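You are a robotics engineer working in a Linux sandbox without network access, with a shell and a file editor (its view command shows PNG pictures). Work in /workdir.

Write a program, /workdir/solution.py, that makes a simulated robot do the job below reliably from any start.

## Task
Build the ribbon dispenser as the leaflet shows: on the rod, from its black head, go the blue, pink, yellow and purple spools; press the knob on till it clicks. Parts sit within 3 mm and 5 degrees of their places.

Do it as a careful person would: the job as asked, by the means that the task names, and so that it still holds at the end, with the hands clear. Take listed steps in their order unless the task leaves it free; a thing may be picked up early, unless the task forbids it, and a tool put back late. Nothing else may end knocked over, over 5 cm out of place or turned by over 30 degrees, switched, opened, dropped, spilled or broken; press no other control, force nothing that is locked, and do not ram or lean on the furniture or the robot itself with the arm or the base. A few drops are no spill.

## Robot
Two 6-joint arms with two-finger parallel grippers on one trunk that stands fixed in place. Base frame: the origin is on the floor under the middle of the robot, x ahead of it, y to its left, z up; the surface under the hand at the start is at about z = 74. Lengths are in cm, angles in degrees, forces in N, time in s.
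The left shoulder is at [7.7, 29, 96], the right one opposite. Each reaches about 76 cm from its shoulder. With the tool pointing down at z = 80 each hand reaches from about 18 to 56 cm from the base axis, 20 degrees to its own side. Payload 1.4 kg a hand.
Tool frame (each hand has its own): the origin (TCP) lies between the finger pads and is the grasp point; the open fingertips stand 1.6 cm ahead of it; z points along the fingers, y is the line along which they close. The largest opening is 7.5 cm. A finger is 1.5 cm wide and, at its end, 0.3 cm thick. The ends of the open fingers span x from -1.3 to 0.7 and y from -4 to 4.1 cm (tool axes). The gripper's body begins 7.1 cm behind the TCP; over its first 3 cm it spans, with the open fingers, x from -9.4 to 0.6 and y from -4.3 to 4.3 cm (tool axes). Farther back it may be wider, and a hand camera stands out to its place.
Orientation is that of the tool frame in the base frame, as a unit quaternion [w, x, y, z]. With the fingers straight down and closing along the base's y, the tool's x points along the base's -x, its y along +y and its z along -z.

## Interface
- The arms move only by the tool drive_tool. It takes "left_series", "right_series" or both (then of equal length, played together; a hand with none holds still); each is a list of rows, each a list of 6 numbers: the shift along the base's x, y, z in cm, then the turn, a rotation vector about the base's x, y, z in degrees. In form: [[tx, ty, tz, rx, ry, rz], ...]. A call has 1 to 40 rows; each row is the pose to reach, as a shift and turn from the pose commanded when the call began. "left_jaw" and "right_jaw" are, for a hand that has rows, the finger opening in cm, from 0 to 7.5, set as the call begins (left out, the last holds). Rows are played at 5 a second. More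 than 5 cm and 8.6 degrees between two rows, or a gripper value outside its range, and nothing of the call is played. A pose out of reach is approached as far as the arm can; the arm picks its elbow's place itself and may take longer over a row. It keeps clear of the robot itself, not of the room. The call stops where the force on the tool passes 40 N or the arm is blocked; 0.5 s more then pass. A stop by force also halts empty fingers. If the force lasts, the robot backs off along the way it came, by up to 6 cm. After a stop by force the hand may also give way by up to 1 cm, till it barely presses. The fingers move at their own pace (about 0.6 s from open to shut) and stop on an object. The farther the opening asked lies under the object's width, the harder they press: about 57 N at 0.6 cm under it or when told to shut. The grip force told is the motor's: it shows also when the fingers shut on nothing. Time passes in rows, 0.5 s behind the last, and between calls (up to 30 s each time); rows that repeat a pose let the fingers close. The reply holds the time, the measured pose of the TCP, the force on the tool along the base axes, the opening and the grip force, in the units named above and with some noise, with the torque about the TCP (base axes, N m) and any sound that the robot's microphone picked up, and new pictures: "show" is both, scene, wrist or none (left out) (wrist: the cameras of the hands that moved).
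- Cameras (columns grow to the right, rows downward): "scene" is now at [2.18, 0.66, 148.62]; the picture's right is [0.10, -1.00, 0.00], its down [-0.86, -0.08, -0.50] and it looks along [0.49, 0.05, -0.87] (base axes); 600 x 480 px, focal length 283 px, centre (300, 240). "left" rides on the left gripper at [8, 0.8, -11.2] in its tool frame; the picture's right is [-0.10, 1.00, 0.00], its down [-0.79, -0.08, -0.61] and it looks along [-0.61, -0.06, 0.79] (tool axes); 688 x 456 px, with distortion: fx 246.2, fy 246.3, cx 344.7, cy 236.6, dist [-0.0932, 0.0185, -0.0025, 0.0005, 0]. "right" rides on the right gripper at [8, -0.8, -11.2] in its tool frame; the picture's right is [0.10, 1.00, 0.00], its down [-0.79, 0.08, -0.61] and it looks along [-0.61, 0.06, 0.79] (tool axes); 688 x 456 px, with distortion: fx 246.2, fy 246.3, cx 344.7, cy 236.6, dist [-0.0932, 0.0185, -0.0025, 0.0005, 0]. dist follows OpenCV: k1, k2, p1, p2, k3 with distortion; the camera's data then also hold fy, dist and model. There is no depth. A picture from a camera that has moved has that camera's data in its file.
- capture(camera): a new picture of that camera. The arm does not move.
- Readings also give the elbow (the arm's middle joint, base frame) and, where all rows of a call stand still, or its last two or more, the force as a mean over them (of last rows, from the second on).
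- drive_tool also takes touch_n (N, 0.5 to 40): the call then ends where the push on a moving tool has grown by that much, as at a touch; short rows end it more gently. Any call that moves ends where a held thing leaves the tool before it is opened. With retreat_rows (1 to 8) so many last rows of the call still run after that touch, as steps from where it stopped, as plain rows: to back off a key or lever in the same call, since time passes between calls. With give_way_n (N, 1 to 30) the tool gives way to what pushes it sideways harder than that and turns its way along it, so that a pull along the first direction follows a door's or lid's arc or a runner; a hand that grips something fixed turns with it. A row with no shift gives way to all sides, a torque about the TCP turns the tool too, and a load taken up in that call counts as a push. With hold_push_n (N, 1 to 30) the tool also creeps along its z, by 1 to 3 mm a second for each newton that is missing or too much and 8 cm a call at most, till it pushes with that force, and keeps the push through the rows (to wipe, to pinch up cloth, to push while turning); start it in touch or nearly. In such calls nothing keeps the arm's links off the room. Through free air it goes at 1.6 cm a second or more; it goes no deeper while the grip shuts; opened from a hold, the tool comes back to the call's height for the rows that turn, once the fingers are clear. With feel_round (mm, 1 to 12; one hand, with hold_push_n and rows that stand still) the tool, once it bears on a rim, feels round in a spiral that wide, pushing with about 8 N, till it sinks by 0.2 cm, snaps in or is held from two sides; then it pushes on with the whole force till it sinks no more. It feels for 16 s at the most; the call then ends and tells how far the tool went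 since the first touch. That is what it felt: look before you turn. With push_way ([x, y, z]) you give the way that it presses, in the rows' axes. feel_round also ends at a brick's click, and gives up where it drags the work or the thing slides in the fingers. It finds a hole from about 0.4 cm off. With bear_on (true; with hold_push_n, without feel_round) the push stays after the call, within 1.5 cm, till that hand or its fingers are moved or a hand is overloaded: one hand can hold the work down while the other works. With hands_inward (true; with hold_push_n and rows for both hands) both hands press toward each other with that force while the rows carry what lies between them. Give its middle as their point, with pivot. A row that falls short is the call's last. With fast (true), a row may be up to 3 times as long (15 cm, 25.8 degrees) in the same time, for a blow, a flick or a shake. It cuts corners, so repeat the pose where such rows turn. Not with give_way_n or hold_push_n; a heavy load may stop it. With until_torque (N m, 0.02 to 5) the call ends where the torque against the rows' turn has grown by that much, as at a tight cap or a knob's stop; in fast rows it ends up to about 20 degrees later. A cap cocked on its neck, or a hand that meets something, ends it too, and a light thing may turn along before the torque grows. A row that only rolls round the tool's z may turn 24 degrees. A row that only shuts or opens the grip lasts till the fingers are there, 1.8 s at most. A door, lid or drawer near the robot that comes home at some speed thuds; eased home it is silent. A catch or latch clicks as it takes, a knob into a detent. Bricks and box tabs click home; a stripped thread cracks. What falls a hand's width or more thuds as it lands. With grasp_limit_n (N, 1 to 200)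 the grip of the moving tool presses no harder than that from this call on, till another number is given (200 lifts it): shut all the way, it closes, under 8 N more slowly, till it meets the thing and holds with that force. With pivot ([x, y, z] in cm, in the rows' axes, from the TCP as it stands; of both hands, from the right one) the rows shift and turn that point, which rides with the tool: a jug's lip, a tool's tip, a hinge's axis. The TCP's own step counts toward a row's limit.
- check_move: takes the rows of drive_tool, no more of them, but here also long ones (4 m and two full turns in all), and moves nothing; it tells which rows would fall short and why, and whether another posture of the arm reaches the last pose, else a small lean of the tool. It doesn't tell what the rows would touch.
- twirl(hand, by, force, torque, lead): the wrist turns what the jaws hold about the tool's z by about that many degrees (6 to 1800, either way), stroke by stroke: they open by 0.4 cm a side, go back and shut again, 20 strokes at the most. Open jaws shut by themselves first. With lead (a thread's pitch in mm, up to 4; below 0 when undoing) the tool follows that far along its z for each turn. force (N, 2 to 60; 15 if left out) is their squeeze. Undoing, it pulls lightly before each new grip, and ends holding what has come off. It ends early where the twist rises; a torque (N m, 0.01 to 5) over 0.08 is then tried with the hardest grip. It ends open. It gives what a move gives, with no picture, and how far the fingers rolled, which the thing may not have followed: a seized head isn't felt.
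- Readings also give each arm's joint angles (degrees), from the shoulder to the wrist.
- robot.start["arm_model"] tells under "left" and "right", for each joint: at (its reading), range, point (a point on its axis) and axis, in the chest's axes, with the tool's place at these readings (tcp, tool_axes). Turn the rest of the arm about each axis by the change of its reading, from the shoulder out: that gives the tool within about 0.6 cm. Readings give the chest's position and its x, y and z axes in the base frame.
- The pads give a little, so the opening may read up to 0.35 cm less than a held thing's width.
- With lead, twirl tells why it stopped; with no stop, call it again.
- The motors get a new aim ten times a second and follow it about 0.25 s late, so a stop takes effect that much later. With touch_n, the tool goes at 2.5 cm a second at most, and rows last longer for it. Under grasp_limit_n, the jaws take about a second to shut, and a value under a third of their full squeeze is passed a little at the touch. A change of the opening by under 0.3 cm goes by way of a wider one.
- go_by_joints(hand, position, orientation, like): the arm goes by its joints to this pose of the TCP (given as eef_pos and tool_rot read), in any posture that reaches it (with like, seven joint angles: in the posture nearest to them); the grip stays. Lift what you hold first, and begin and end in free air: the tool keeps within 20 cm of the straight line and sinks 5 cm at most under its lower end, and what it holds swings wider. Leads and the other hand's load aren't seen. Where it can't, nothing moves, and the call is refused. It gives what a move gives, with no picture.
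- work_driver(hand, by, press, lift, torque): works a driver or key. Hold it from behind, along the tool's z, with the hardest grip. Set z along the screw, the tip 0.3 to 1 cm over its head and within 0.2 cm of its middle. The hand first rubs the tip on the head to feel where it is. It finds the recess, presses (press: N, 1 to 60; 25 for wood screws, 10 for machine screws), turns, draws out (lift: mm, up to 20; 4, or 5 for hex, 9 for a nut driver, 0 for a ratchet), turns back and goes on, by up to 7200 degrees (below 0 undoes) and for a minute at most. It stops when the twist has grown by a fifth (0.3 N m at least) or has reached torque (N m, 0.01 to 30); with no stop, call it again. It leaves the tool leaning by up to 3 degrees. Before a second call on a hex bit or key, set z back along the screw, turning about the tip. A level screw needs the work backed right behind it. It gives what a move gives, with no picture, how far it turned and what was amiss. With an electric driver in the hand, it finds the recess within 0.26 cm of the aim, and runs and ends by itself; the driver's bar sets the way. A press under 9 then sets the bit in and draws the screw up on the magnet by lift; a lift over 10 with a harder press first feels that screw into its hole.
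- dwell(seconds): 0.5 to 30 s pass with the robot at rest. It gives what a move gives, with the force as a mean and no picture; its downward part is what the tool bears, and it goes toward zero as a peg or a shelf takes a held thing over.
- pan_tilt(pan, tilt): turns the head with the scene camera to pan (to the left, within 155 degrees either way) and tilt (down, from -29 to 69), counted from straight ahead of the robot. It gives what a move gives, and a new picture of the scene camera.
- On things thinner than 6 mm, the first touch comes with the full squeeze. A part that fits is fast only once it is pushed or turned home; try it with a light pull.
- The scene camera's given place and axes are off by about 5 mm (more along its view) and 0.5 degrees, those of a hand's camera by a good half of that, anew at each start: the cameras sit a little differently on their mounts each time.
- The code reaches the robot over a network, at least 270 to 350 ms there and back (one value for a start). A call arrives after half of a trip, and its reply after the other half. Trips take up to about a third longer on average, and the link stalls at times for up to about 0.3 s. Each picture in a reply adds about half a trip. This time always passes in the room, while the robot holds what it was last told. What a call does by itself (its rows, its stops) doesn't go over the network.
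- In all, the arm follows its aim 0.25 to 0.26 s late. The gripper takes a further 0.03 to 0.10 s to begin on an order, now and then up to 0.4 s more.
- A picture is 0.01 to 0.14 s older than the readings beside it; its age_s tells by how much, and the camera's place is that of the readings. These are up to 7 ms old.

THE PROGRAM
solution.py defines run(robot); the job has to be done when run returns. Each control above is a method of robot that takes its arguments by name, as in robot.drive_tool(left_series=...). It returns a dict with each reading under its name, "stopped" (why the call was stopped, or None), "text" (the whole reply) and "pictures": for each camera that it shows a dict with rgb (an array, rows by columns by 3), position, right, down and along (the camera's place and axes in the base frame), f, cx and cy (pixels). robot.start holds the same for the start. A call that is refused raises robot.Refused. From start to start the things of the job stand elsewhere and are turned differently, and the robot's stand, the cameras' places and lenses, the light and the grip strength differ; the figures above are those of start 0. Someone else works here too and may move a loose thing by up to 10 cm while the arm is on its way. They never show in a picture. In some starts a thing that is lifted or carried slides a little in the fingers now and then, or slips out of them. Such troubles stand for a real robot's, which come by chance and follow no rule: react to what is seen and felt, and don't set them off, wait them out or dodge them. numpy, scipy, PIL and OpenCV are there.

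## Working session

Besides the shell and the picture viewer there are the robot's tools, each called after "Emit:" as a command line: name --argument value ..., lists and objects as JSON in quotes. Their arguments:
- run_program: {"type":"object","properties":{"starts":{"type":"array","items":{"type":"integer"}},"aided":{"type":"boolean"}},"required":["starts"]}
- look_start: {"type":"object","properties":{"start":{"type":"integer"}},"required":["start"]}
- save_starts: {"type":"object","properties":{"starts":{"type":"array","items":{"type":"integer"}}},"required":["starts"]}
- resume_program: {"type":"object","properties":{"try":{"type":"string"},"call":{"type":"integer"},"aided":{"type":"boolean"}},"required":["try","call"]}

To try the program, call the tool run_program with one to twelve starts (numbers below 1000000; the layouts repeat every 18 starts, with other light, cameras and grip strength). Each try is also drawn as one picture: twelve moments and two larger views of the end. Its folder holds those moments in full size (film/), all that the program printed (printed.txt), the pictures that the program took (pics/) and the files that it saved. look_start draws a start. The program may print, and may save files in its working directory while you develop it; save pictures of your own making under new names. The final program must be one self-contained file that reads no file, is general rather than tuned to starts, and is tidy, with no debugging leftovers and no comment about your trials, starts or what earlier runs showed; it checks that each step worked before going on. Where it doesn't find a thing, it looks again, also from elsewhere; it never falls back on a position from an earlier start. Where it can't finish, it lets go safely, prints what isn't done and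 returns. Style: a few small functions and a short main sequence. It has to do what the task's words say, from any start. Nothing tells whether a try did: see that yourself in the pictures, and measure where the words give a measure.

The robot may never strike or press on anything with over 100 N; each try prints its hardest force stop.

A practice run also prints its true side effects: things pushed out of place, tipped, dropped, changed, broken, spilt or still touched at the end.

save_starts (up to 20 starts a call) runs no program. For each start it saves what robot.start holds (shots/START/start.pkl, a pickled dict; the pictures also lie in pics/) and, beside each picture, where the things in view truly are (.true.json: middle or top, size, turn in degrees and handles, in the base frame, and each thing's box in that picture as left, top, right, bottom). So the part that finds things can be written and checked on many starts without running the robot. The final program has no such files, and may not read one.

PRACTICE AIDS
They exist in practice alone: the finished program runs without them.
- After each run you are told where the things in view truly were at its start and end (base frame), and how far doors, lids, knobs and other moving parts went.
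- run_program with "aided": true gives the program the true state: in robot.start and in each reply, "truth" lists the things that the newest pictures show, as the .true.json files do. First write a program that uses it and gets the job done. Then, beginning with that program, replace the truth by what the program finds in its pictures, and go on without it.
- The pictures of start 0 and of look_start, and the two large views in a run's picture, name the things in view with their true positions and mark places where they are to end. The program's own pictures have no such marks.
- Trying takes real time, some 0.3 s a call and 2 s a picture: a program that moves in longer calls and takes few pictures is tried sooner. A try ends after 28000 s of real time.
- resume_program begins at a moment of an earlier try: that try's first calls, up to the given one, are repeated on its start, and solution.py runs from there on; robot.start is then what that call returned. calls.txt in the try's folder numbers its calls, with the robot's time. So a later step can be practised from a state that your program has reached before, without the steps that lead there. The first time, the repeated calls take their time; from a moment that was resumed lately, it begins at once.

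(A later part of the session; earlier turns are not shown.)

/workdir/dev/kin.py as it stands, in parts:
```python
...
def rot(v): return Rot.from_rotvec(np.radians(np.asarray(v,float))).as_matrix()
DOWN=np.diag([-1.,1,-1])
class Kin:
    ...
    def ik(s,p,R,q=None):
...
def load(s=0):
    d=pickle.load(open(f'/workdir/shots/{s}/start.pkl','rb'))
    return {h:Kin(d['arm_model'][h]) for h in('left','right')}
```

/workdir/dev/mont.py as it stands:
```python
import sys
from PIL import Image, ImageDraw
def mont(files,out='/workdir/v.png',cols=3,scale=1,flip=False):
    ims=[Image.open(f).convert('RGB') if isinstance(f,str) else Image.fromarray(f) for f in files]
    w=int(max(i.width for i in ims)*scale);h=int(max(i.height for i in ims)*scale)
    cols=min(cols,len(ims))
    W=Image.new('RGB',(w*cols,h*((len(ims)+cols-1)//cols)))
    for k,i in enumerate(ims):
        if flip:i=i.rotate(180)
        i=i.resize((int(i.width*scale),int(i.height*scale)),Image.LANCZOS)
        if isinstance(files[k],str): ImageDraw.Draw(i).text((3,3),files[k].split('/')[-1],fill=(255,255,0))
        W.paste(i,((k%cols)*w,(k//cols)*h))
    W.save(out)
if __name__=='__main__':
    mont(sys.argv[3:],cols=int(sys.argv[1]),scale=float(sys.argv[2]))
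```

View /workdir/v.png

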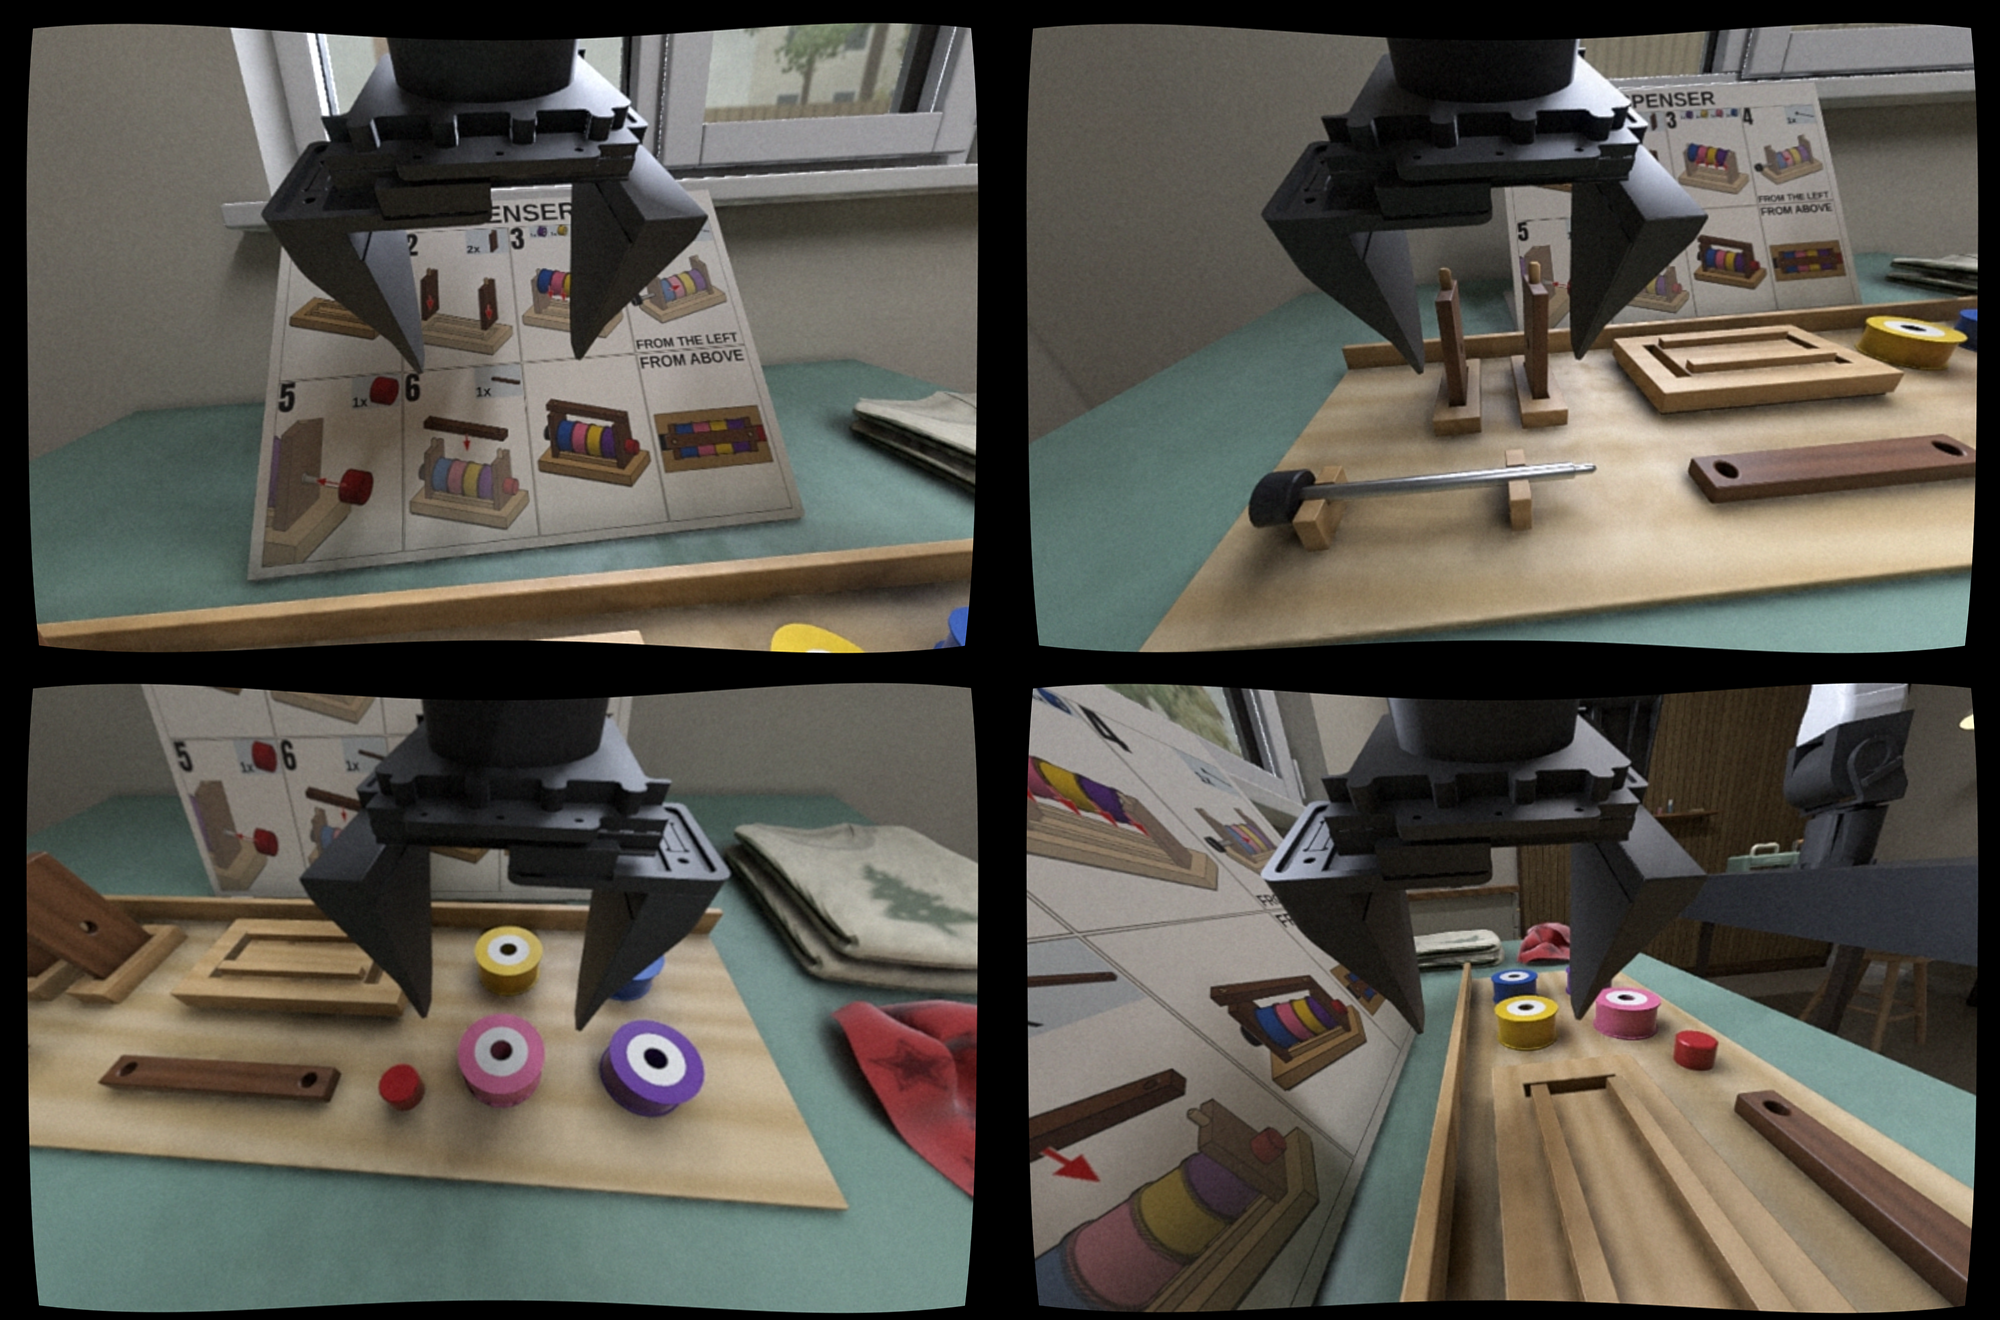

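```bash
cd /workdir; cat > dev/ex.py <<'E'
import numpy as np, pickle, os, sys
from kin import *
def rv(R): return np.degrees(Rot.from_matrix(R).as_rotvec())
LOG=[]
def ori(yaw=0,pitch=0,roll=0): return rot([0,0,yaw])@rot([roll,0,0])@rot([0,-pitch,0])@DOWN
class Arm:
    def __init__(s,robot,h):
        s.r=robot;s.h=h;s.read(robot.start);s.cp=s.p.copy();s.cR=s.R.copy();s.k=Kin(robot.start['arm_model'][h])
    def read(s,d):
        s.d=d;s.p=np.array(d[s.h+'_eef_pos']);s.R=Rot.from_quat(d[s.h+'_tool_rot'],scalar_first=True).as_matrix()
    def go(s,p,R,show='none',jaw=None,**k):
        q,e=s.k.ik(np.array(p,float),R)
        if e>.05 or q[3]<24: print('skip',p,e,q.round());return
        dp=np.array(p)-s.cp;w=rv(R@s.cR.T)
        n=int(max(np.linalg.norm(dp)/3,np.linalg.norm(w)/7))+1
        rows=[list(np.r_[dp,w]*(i+1)/n) for i in range(n)];rows+=[rows[-1]]*2
        a={s.h+'_series':rows,'show':show,**k}
        if jaw is not None:a[s.h+'_jaw']=jaw
        d=s.r.drive_tool(**a);s.read(d);s.cp=np.array(p,float);s.cR=R
        print(len(LOG),s.h,np.round(p,2),'err',np.round(s.p-s.cp,2),np.round(rv(s.R@R.T),2),d['stopped'],d.get(s.h+'_mean force'),np.round(d[s.h+'_joint angles']-q,2))
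        if np.linalg.norm(s.p-s.cp)>1: s.cp=s.p.copy();s.cR=s.R.copy();print(d['text'])
        LOG.append(d);return d
E
cat > solution.py <<'E'
import sys; sys.path.insert(0,'/workdir/dev')
from ex import *
def run(robot):
    L=Arm(robot,'left');R=Arm(robot,'right')
    print(robot.check_move(left_series=[[0,0,1,0,0,0]]))
    print(robot.check_move(left_series=[[50,0,1,0,0,0]]))
    R.go([28,-35,95],DOWN)
    W='wrist'
    L.go([36,5,92],ori(0,0),W)
    for p,o in [([42,5,82],(0,0)),([42,5,82],(0,-20)),([44,5,81],(-40,10)),([40,6,81],(-90,-10)),([40,-2,81],(-90,-20)),([40,-3,81],(-90,10)),([44,2,80],(0,25)),([44,8,80.5],(0,5)),
                ([32,7,79],(0,-10)),([31,8,79],(-80,-15)),([31,-2,79],(-80,0)),([32,-4,79.5],(-30,20)),([30,10,92],(0,0)),([40,24.5,90],(0,-10)),([40,20,89],(-90,0)),([40,20,89],(-60,20)),([42,28,89],(40,10)),([28,28,90],(0,0)),([32,22,79.5],(0,0)),([32,33,79.5],(0,0)),([33,24,79.5],(0,30)),([32,36,81],(-30,10)),([40,36,79],(-80,25)),([40,36,92],(-40,0))]:
        L.go(p,ori(*o),W)
    L.go([28,35,95],DOWN)
    for p,o in [([36,-12,88],(0,0)),([34,-11,80],(0,10)),([36,-11,80],(0,35)),([33,-8,80],(90,-15)),([40,1,81],(90,0)),([40,6,81],(90,15)),([40,13,81],(90,25)),([40,15,80],(80,35)),([42,10,81],(50,10)),([31,14,80],(60,10)),([30,0,92],(30,10))]:
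        R.go(p,ori(*o),W)
    # hands look at each other
    R.go([30,-8,95],ori(80,40))
    L.go([32,8,92],ori(0,0));LOG.append(robot.capture(camera='right'));LOG.append(robot.capture(camera='scene'));print(LOG[-1].keys())
    for o in [(-45,0),(-90,0),(-90,40),(40,0)]:
        L.go([32,8,92],ori(*o),W);LOG.append(robot.capture(camera='right'))
    L.go([32,8,92],ori(0,0),W,jaw=0);LOG.append(robot.capture(camera='right'))
    L.go([32,8,92],ori(0,0),W,jaw=3);LOG.append(robot.capture(camera='right'))
    R.go([28,-35,95],DOWN)
    # fine steps
    p=np.array([40,8,84.]);o=ori(0,20);L.go(p,o)
    for ax in range(3):
        for st in [.1]*4+[-.1]*6:
            p[ax]+=st;L.go(p,o)
    pickle.dump(LOG,open('log.pkl','wb'))
E
```

```text
(no output)
```

Emit:
run_program --starts '[6]'

```text
start 6: the program ran to its end; ended at 172 s after 85 calls; force stops 0; side effects: none; picture: runs/004_start6/film.png
truly, at the start (base frame, cm): dispenser upright middle [40.0, 21.5, 80.0], turned -90.0 degrees; dispenser upright middle [40.0, 27.5, 80.0], turned -90.0 degrees; blue ribbon spool middle [41.0, -20.0, 75.9], turned -90.0 degrees; pink ribbon spool middle [32.5, -11.0, 75.9], turned -90.0 degrees; yellow ribbon spool middle [41.0, -11.0, 75.9], turned -90.0 degrees; purple ribbon spool middle [32.5, -20.0, 75.9], turned -90.0 degrees; steel spool rod middle [30.7, 28.1, 76.6], turned 0.0 degrees; dispenser handle middle [30.5, 7.0, 75.2], turned -90.0 degrees; red rod knob middle [30.5, -5.0, 75.5], turned -90.0 degrees; ribbon project board middle [36.5, 5.0, 75.5], turned -90.0 degrees; dispenser base middle [40.0, 5.0, 76.1], turned -90.0 degrees; dispenser leaflet middle [59.9, 4.7, 87.3], turned -93.0 degrees; red napkin middle [31.4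, -44.5, 75.7], its own corners [[37.9, -34.8, 74.5], [33.7, -41.4, 74.0], [23.7, -54.0, 74.1], [35.9, -43.3, 77.8]], 28% lying open
truly, at the end (base frame, cm): dispenser upright middle [40.2, 25.9, 80.0], turned -90.0 degrees; dispenser upright middle [40.3, 30.1, 80.0], turned -90.0 degrees; blue ribbon spool middle [41.0, -16.6, 75.9], turned -90.0 degrees; pink ribbon spool middle [32.6, -7.5, 75.9], turned -90.0 degrees; yellow ribbon spool middle [41.1, -7.6, 75.9], turned -90.0 degrees; purple ribbon spool middle [32.5, -16.5, 75.9], turned -90.0 degrees; steel spool rod middle [30.9, 31.6, 76.6], turned 0.0 degrees; dispenser handle middle [30.6, 10.5, 75.2], turned -90.0 degrees; red rod knob middle [30.6, -1.5, 75.5], turned -90.0 degrees; dispenser base middle [40.0, 8.5, 76.1], turned -89.0 degrees; ribbon project board middle [36.6, 8.5, 75.5], turned -90.0 degrees; dispenser leaflet middle [59.9, 4.7, 87.3], turned -93.0 degrees; red napkin middle [31.4, -44.5, 75.7], its own corners [[37.9, -34.8, 74.5], [33.7, -41.4, 74.0], [23.7, -54.0, 74.1], [35.9, -43.3, 77.8]], 28% lying open; folded cream t-shirt middle [52.3, -44.3, 77.1], turned -89.0 degrees; folded cream t-shirt middle [51.6, -43.8, 75.0], turned -91.0 degrees
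 0.   -0.13  0.3   0.25  0.18]
65 left [39.8  8.3 84. ] err [-0.07  0.   -0.08] [0.32 0.08 0.17] None [1.55, -0.83, -0.21] [ 0.16  0.23  0.   -0.21  0.29  0.29  0.19]
66 left [39.8  8.4 84. ] err [-0.14 -0.02  0.02] [0.32 0.08 0.17] None [0.94, -1.3, -0.32] [ 0.28  0.04  0.   -0.08  0.37  0.33  0.31]
67 left [39.8  8.3 84. ] err [-0.09  0.02  0.04] [ 0.34 -0.04  0.06] None [-0.39, 0.26, 0.17] [ 0.16 -0.07  0.   -0.01  0.29  0.29  0.19]
68 left [39.8  8.2 84. ] err [-0.13 -0.01  0.06] [ 0.25 -0.04 -0.07] None [-0.31, 0.37, -0.16] [ 0.14 -0.19  0.    0.07  0.2   0.25  0.18]
69 left [39.8  8.1 84. ] err [ 0.02 -0.03  0.2 ] [ 0.11 -0.28  0.02] None [-1.06, 1.03, 0.58] [ 0.12 -0.2   0.   -0.15  0.12  0.22  0.06]
70 left [39.8  8.  84. ] err [0.03 0.06 0.21] [ 0.11 -0.28  0.02] None [-0.58, 0.88, 0.32] [-0.   -0.31  0.    0.02  0.03  0.18 -0.06]
71 left [39.8  7.9 84. ] err [0.07 0.01 0.25] [ 0.04 -0.39 -0.23] None [-0.77, 1.19, 0.15] [ 0.08 -0.33  0.   -0.1   0.04  0.15 -0.18]
72 left [39.8  7.8 84. ] err [ 0.08 -0.    0.19] [ 0.06 -0.28 -0.34] None [-1.66, 1.02, -0.1] [-0.04 -0.24  0.   -0.02 -0.05  0.11 -0.3 ]
73 left [39.8  7.8 84.1] err [ 0.09 -0.    0.1 ] [ 0.06 -0.28 -0.34] None [-0.28, 0.56, 0.01] [-0.04 -0.25  0.    0.09 -0.25  0.11 -0.3 ]
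74 left [39.8  7.8 84.2] err [0.06 0.03 0.03] [ 0.04 -0.28 -0.23] None [-0.85, 0.46, -0.32] [-0.04 -0.15  0.    0.2  -0.25  0.11 -0.3 ]
75 left [39.8  7.8 84.3] err [ 0.05 -0.02  0.06] [ 0.04 -0.15 -0.23] None [-0.35, 0.45, -0.27] [ 0.06 -0.06  0.    0.   -0.15  0.11 -0.3 ]
76 left [39.8  7.8 84.4] err [ 0.01  0.02 -0.01] [ 0.17 -0.04 -0.32] None [0.34, 0.23, -0.7] [ 0.06  0.03  0.    0.11 -0.15  0.11 -0.3 ]
77 left [39.8  7.8 84.3] err [-0.03 -0.03  0.05] [ 0.17 -0.04 -0.32] None [0.44, -0.11, 0.2] [ 0.16 -0.06  0.    0.    0.05  0.11 -0.2 ]
78 left [39.8  7.8 84.2] err [-0.03  0.06  0.05] [ 0.15 -0.04 -0.21] None [0.55, 0.04, 0.29] [ 0.06 -0.15  0.   -0.    0.15  0.11 -0.3 ]
79 left [39.8  7.8 84.1] err [-0.03  0.05  0.12] [ 0.15 -0.04 -0.21] None [0.12, 0.18, 0.71] [ 0.06 -0.25  0.   -0.01  0.25  0.11 -0.3 ]
80 left [39.8  7.8 84. ] err [-0.03  0.04  0.13] [ 0.15 -0.04 -0.21] None [0.31, 0.05, 0.36] [ 0.06 -0.14  0.   -0.02  0.25  0.11 -0.2 ]
81 left [39.8  7.8 83.9] err [-0.03  0.05  0.22] [ 0.15 -0.04 -0.21] None [-0.08, 0.02, 0.69] [ 0.06 -0.24  0.   -0.12  0.46  0.11 -0.2 ]
82 left [39.8  7.8 83.8] err [-0.05  0.06  0.22] [ 0.15 -0.04 -0.21] None [-0.11, -0.18, 0.41] [ 0.06 -0.24  0.   -0.13  0.36  0.21 -0.2 ]
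```

```bash
cd /workdir; head -62 runs/004_start6/printed.txt | cut -c1-420 | sed 's/  */ /g' | awk 'NR<=2{print;next}{print substr($0,1,115)}'
```

```text
{'stopped': None, 'text': 'every row is in reach', 'every row is in reach': '', 'pictures': {}}
{'stopped': None, 'text': 'left hand would fall short: row 1 (row 1: joint 4 at its end (1 is at the shoulder); short by 39.5 cm and 0.0 degrees; no clear posture reaches the last pose from here)', 'left hand would fall short': 'row 1 (row 1: joint 4 at its end (1 is at the shoulder); short by 39.5 cm and 0.0 degrees; no clear posture reaches the last pose from here)', 'pictures': {}}
0 right [ 28 -35 95] err [-0.18 -0.17 0.03] [-0.34 0. -0.23] None [-0.12, -0.29, 0.44] [-0.29 -0.32 0. 0.29 0.02 0.
1 left [36 5 92] err [-0.04 -0.13 0.04] [-0.69 0. -0.34] None [-1.64, 0.6, -0.44] [-0.11 -0.33 0. 0.36 -0.43 -0.6 -
2 left [42 5 82] err [-0.12 -0.15 0.12] [-0.46 0.23 0.23] None [-1.91, 0.93, 0.1] [ 0.05 -0.1 0. -0.15 0.25 -0.5 0.
skip [42, 5, 82] 5.695066560393555 [29. 80. 0. 16. 88. 80. 28.]
3 left [44 5 81] err [-0.1 0.1 -0.17] [0.38 0.24 0.6 ] None [1.16, -0.5, -0.56] [-0.04 0.18 0. 0.16 0. 0.22 0.57]
4 left [40 6 81] err [ 0.03 -0.05 0.04] [-0.43 0.13 0.42] None [-0.81, 0.66, 0.09] [-0.15 -0.01 0. -0.26 0.06 -0.35
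skip [40, -2, 81] 2.026505194881874 [ 51. 85. 0. 9. 88. 103. -38.]
5 left [40 -3 81] err [ 0. -0.01 0.07] [ 0.1 0.14 -0.26] None [0.05, 0.14, 0.21] [ 0.04 0.12 0. -0.3 0.44 0.01 -0.3
6 left [44 2 80] err [-0.06 -0.04 -0.05] [-0.06 0.18 -0.25] None [-0.11, -0.26, 0.02] [ 0.01 0.08 0. -0.03 0.06 -0.
7 left [44. 8. 80.5] err [-0.01 0.07 0.12] [ 0.1 -0.27 0.23] None [-1.5, 1.08, -0.02] [ 0.05 -0.43 0. 0.45 -0.21 0.
8 left [32 7 79] err [-0.04 0.23 0.16] [ 0.31 -0.13 -0.37] None [1.26, -0.73, -0.51] [ 0.01 -0.43 0. 0.28 0.21 0.37
9 left [31 8 79] err [-0.15 0.04 -0.07] [-0.03 0.57 0.55] None [0.51, -0.7, -0.53] [-0.15 0.24 0. -0.18 0.41 -0.57 
10 left [31 -2 79] err [-0.01 0.13 0.06] [ 0.12 -0.4 -0.18] None [-1.21, 1.09, 0.18] [ 0.05 -0.49 0. 0.69 -0.39 0.3
11 left [32. -4. 79.5] err [-0.14 0.12 -0.19] [ 0.19 0.5 -0.37] None [0.83, -0.94, -0.58] [-0.12 0.19 0. 0.19 -0.01
12 left [30 10 92] err [ 0.18 0. -0.18] [ 0.11 -0.46 -0.23] None [0.71, -0.2, -0.09] [-0.05 0.19 0. 0.16 -0.54 0.3 
13 left [40. 24.5 90. ] err [0.06 0.07 0.13] [ 0.02 -0.48 0.23] None [-1.84, 0.65, -0.01] [-0.09 -0.42 0. 0.27 -0.2
14 left [40 20 89] err [-0.05 0.14 -0.04] [0.41 0.41 0.49] None [0.94, -0.49, 0.06] [-0.04 0.35 0. -0.34 0.49 0.2 0
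15 left [40 20 89] err [-0.07 0.16 -0.04] [ 0.2 0.33 -0.19] None [1.35, -0.38, -0.02] [-0.18 0.19 0. -0.12 0.47 -0.
16 left [42 28 89] err [-0.02 -0.06 0.03] [-0.28 -0.48 -0.12] None [-0.51, 0.17, -0.08] [-0.05 -0.36 0. 0.53 -0.56 
17 left [28 28 90] err [ 0.02 -0.06 -0.08] [ 0.34 -0.23 0.57] None [0.61, -0.23, 0.09] [ 0.28 -0.06 0. 0.15 -0.29 0
18 left [32. 22. 79.5] err [0.03 0.86 0.43] [ 3.09 -0.8 1.03] None [-3.95, 0.25, 16.51] [ 0.06 -0.96 0. 0.11 0.86 3
19 left [32. 33. 79.5] err [-0.24 -1.17 0.02] [-3.9 0.23 -0.57] None [-1.54, -4.69, 4.94] [ 0.15 -0.14 0. 0.36 0.39
time: 56.7
left_eef_pos: [31.76, 31.83, 79.52]
left_tool_rot: [-0.002, 0.005, 0.999, -0.034]
left_ft_force: [-1.4, -3.8, 6.3]
left_mean force: [-1.54, -4.69, 4.94]
left_torque: [-0.13, -0.55, -0.25]
left_width: 7.51
left_gripper_force: 0.4
left_joint angles: [-5.5, 21.8, 0.0, 124.4, 34.4, 86.2, -6.1]
left_elbow: [17.71, 31.1, 120.5]
right_eef_pos: [27.83, -35.17, 94.92]
right_tool_rot: [-0.002, 0.002, 1.0, -0.002]
right_ft_force: [0.1, 0.0, -0.1]
right_mean force: [-0.27, 0.19, 0.17]
right_torque: [-0.02, 0.0, 0.0]
right_width: 7.51
right_gripper_force: 0.1
right_joint angles: [-11.1, -0.4, 0.0, 112.0, 68.5, 90.2, -10.9]
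right_elbow: [7.79, -30.29, 122.39]
left joints allow a turn about the tool's z of: [120.0, -130.0]
chest position: [-0.02, -0.02, 95.99]
chest axes: [[1.0, 0.0, 0.0001], [0.0, 1.0, 0.0001], [-0.0001, -0.0001, 1.0]]
head pan, tilt: [9.8, 62.7]
20 left [33. 24. 79.5] err [ 0.18 1.14 -0.12] [2.82 0.09 2.3 ] None [0.42, 0.15, -0.54] [-0.43 0.68 0. -0.58 0.66 3
time: 59.0
left_eef_pos: [33.18, 25.14, 79.38]
left_tool_rot: [0.258, -0.013, 0.966, 0.029]
left_ft_force: [0.3, 0.1, -0.4]
left_mean force: [0.42, 0.15, -0.54]
left_torque: [0.01, -0.01, -0.01]
left_width: 7.51
left_gripper_force: 0.1
left_joint angles: [14.5, 5.0, 0.0, 150.4, -3.8, 100.6, 13.2]
left_elbow: [10.2, 28.91, 122.28]
right_eef_pos: [27.83, -35.18, 94.92]
right_tool_rot: [-0.002, 0.002, 1.0, -0.002]
right_ft_force: [-0.7, -0.5, 1.0]
right_mean force: [0.04, 0.01, 0.12]
```

```bash
cd /workdir; cat > /tmp/a.py <<'E'
import cv2,pickle,numpy as np,sys
sys.path.insert(0,'dev')
from mont import mont
L=pickle.load(open('runs/004_start6/log.pkl','rb'))
out=[]
for i,d in enumerate(L):
    for c,p in d.get('pictures',{}).items():
        if c=='scene':continue
        im=np.ascontiguousarray(p['rgb'][::-1,::-1]);cv2.putText(im,f'{i}{c}',(5,40),0,1.5,(255,255,0),3);out.append(im)
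mont(out,cols=7,scale=.4)
E
python3 /tmp/a.py
```

```text
(no output)
```

View /workdir/v.png

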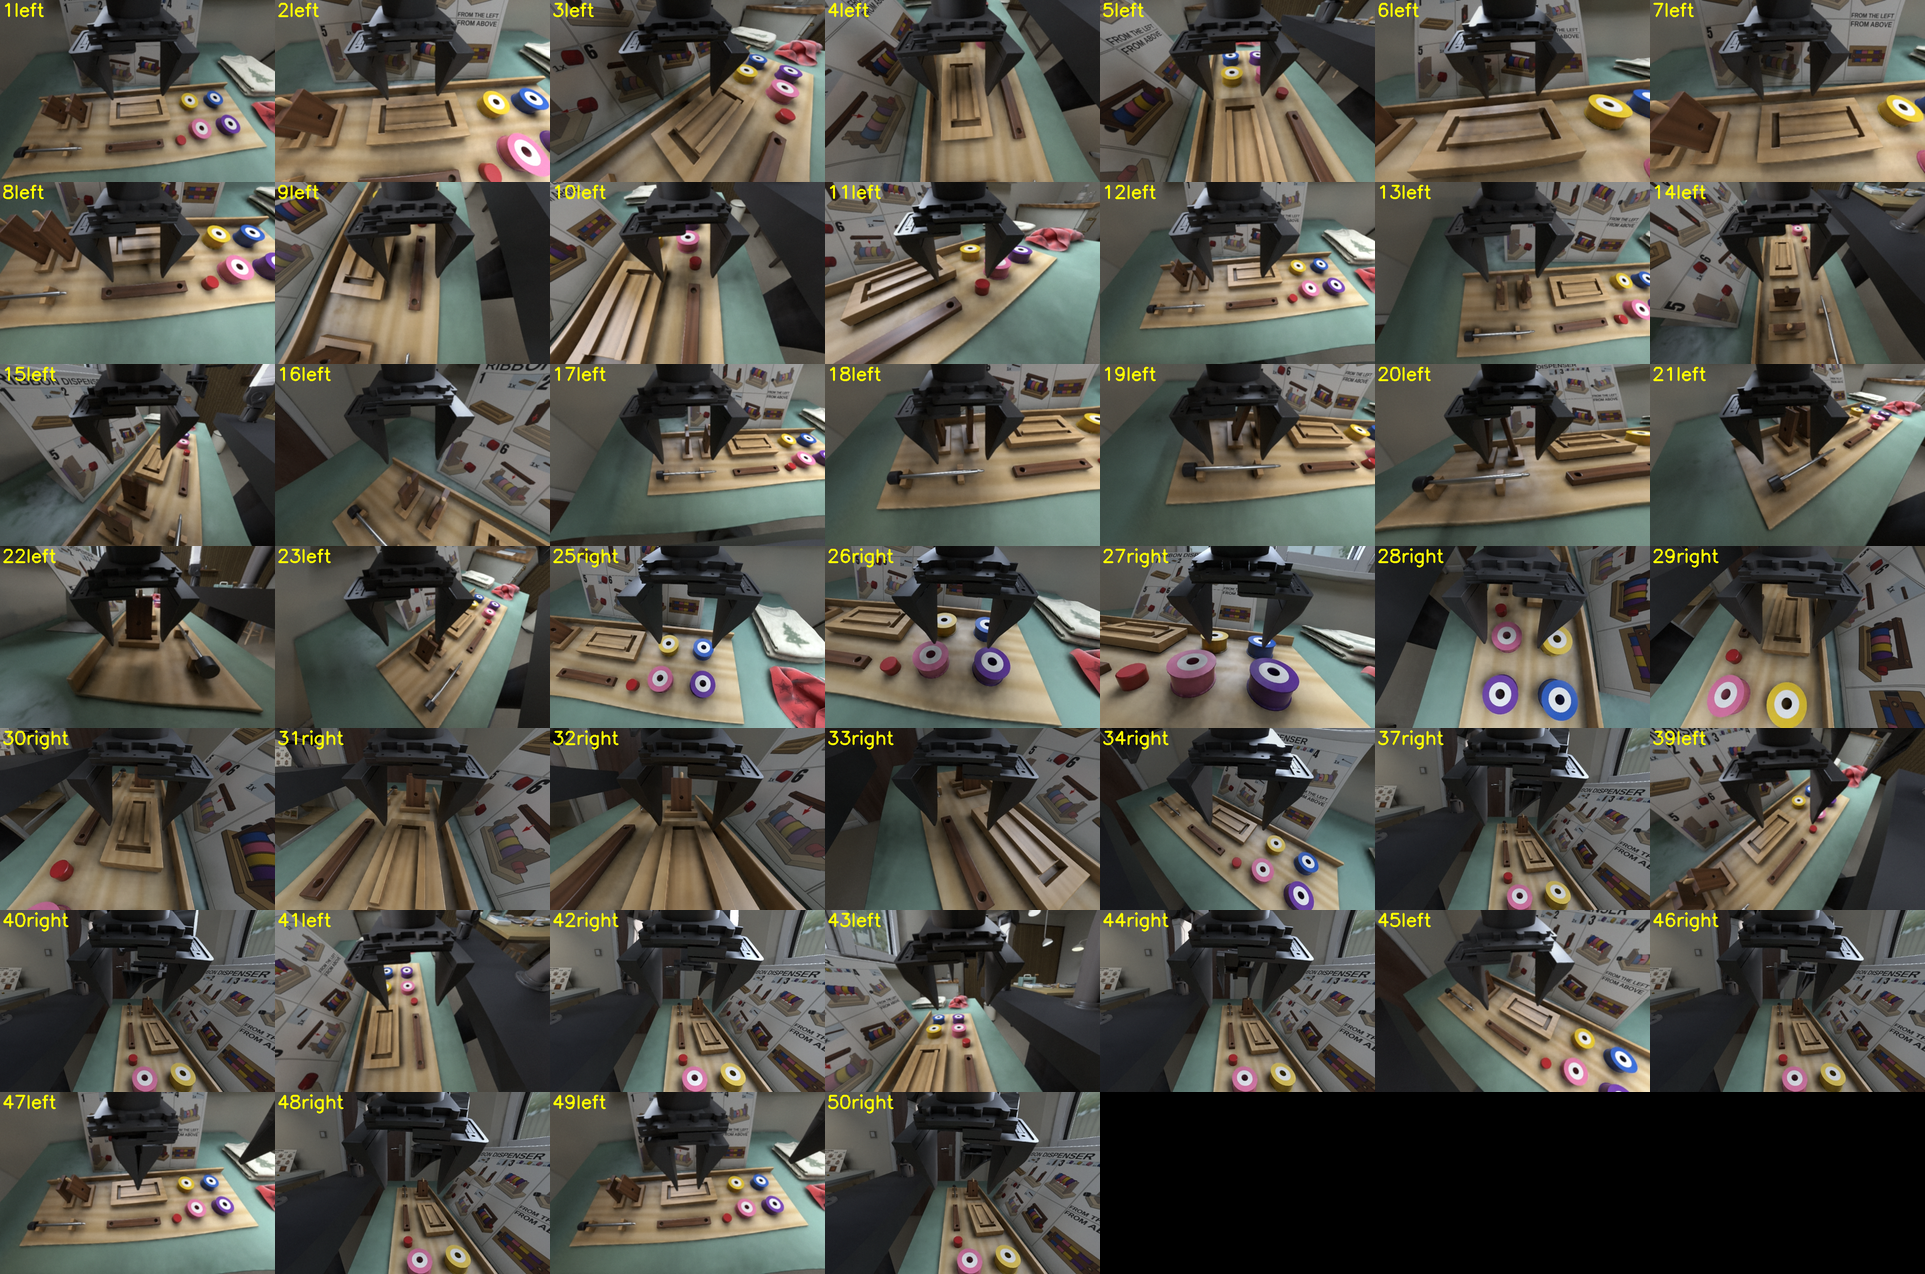

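```bash
cd /workdir; cat > /tmp/a.py <<'E'
import cv2,pickle,numpy as np,sys
sys.path.insert(0,'dev')
from mont import mont
L=pickle.load(open('runs/004_start6/log.pkl','rb'))
out=[]
for i,x,y,w in [(5,200,230,300),(33,388,230,300),(20,70,150,400),(22,190,110,400),(27,40,220,400),(6,100,220,430)]:
    p=list(L[i]['pictures'].values())[0]
    im=p['rgb'][::-1,::-1];h=w*3//5;y=min(y,456-h)
    im=(255*(im[y:y+h,x:x+w]/255.)**.7).astype('uint8')
    out.append(cv2.resize(im,(1000,600),interpolation=cv2.INTER_CUBIC))
mont(out,cols=2)
E
python3 /tmp/a.py
```

```text
(no output)
```

View /workdir/v.png

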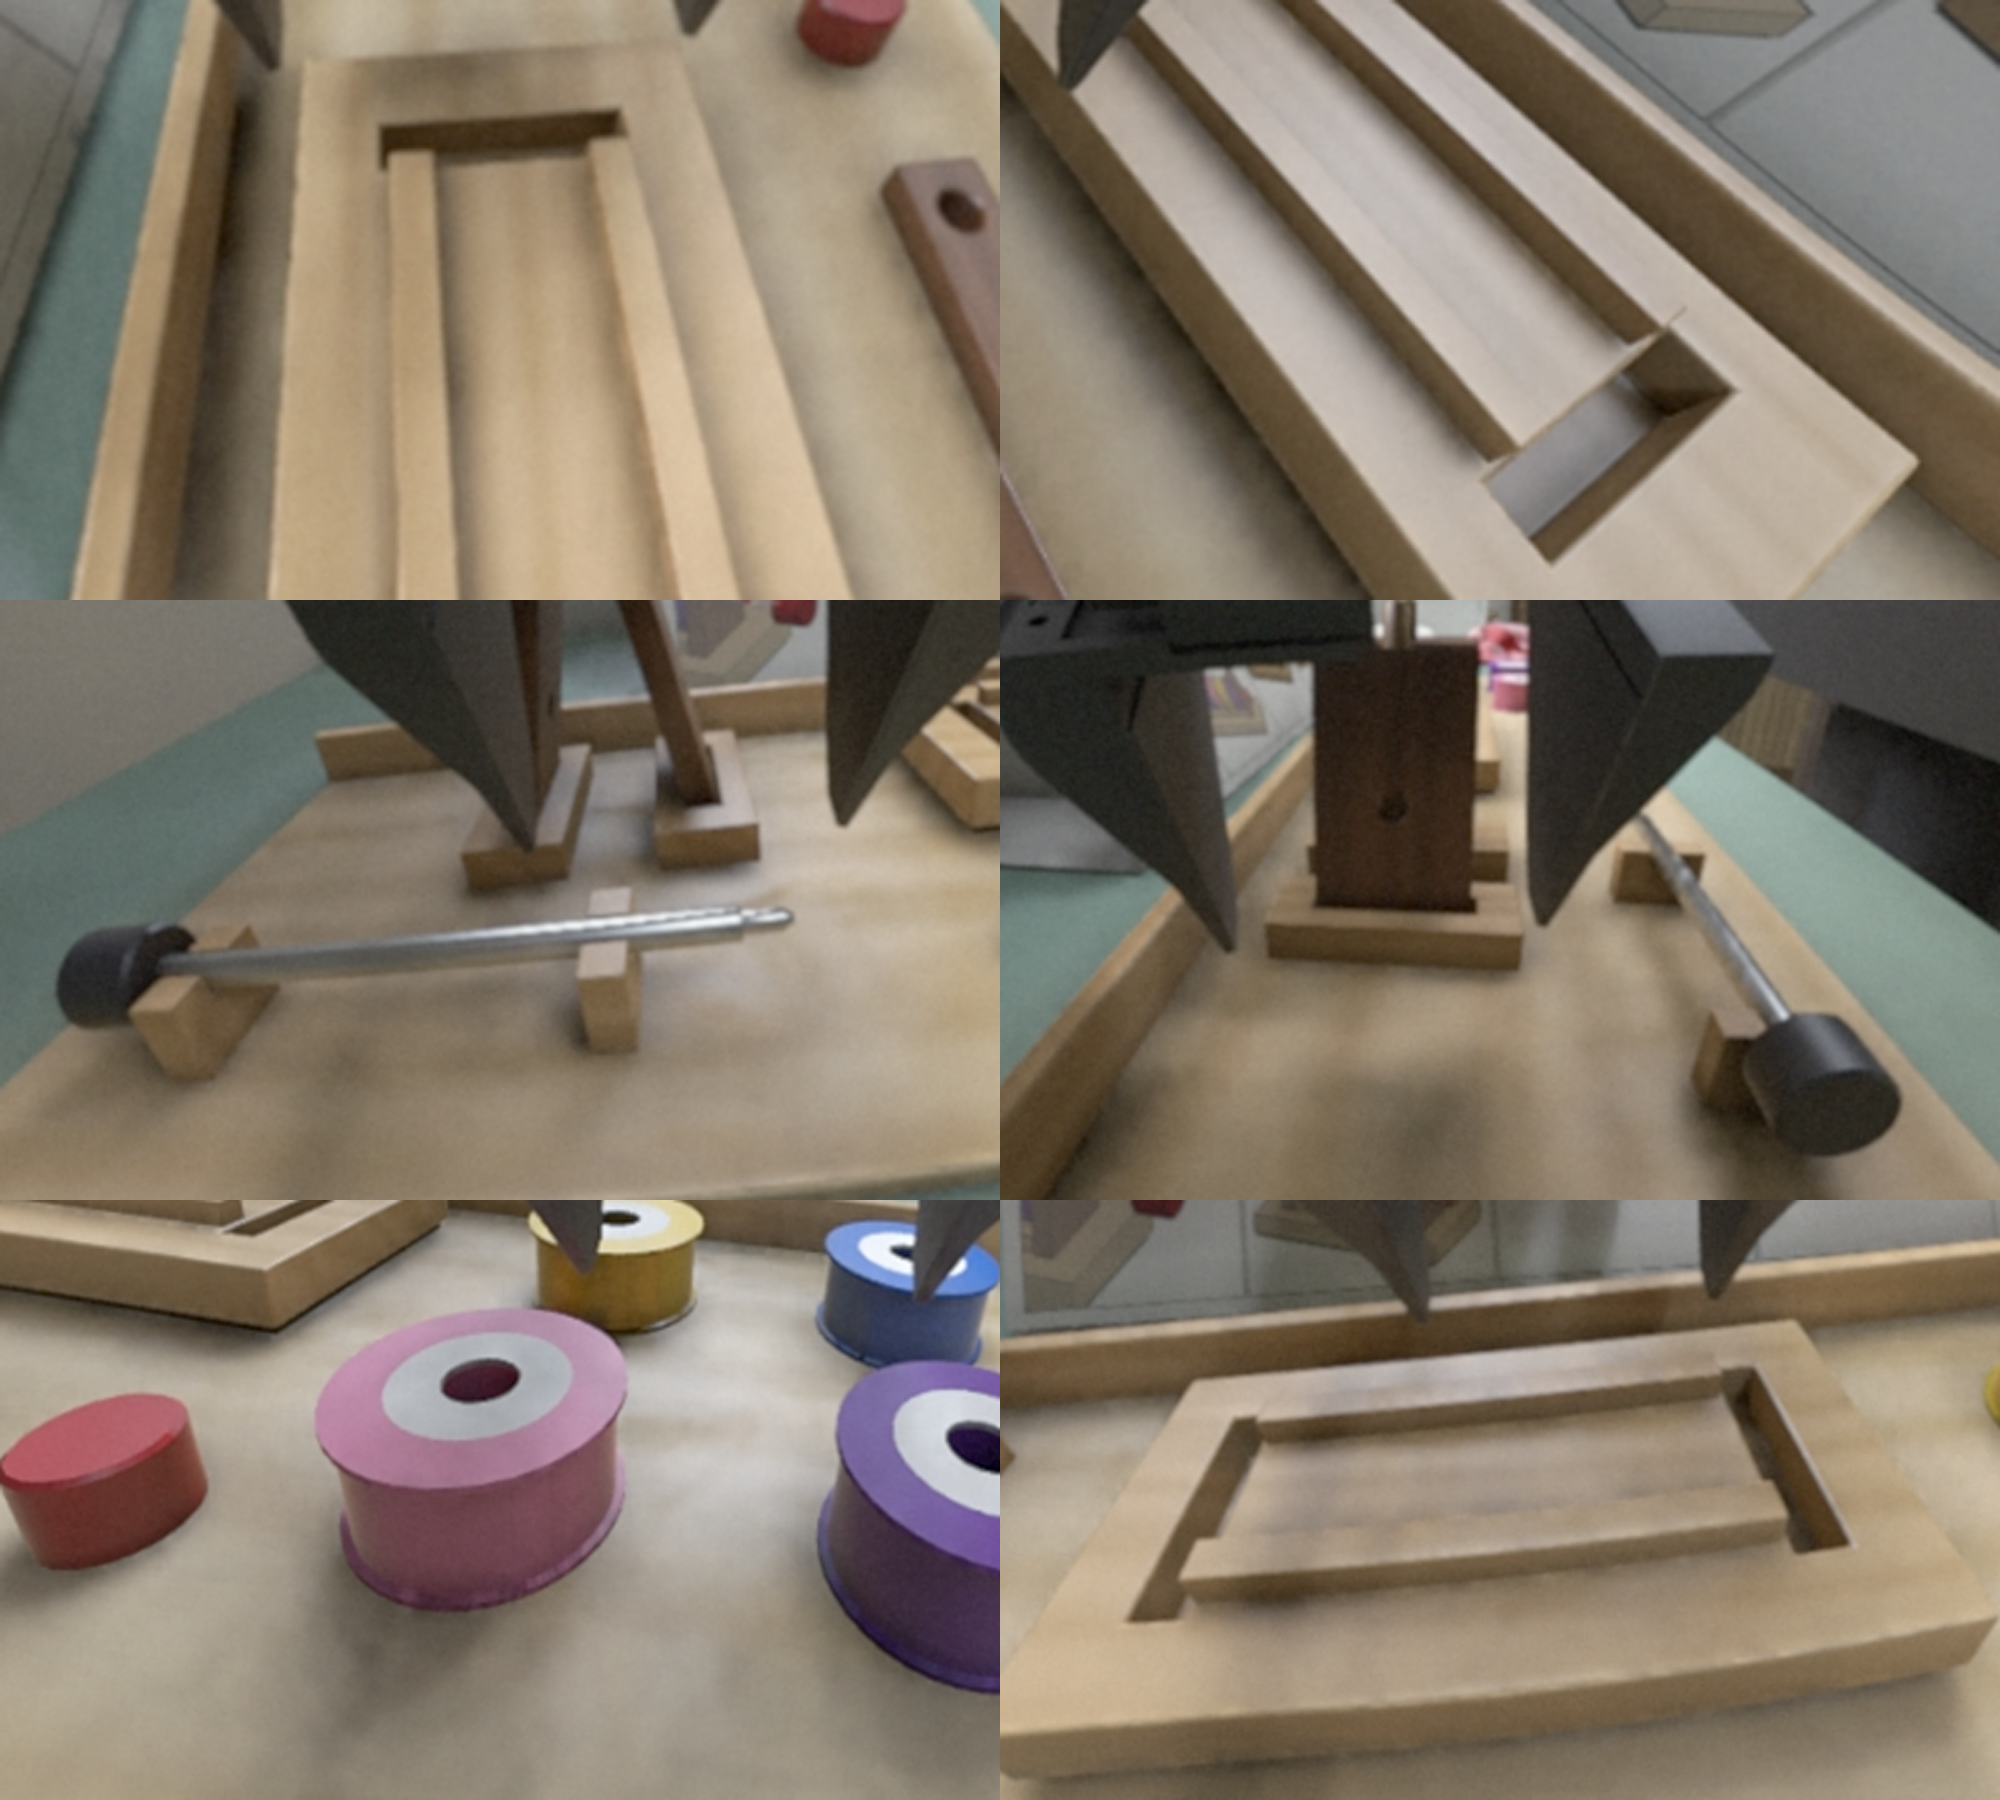

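```bash
cd /workdir; cat > /tmp/a.py <<'E'
import cv2,pickle,numpy as np,sys
sys.path.insert(0,'dev')
from mont import mont
L=pickle.load(open('runs/004_start6/log.pkl','rb'))
out=[]
def crop(im,x,y,w,g=.5):
    h=w*7//10;y=min(y,im.shape[0]-h)
    c=cv2.resize((255*(im[y:y+h,x:x+w]/255.)**g).astype('uint8'),(1000,700),interpolation=cv2.INTER_CUBIC);k=1000/w
    st=20
    for u in range(x//st*st+st,x+w,st):
        cv2.putText(c,str(u),(int((u-x+.5)*k)-12,12),0,.4,(255,0,0),1)
        for v in range(y//st*st+st,y+h,st):
            cv2.circle(c,(int((u-x+.5)*k),int((v-y+.5)*k)),1,(255,0,0),-1);cv2.putText(c,str(v),(0,int((v-y+.5)*k)+4),0,.4,(255,0,0),1)
    return c
out.append(crop(L[1]['pictures']['left']['rgb'],170,190,380))
out.append(crop(L[47]['pictures']['left']['rgb'],170,190,380))
d=pickle.load(open('shots/2/start.pkl','rb'));out.append(crop(d['pictures']['scene']['rgb'],280,100,220))
d=pickle.load(open('shots/14/start.pkl','rb'));out.append(crop(d['pictures']['scene']['rgb'],400,120,200))
mont(out,cols=2)
E
python3 /tmp/a.py; ls runs/004_start6/film
```

```text
00_0s.png
01_14s.png
02_33s.png
03_45s.png
04_59s.png
05_77s.png
06_90s.png
07_102s.png
08_117s.png
09_134s.png
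10_158s.png
11_172s.png
```

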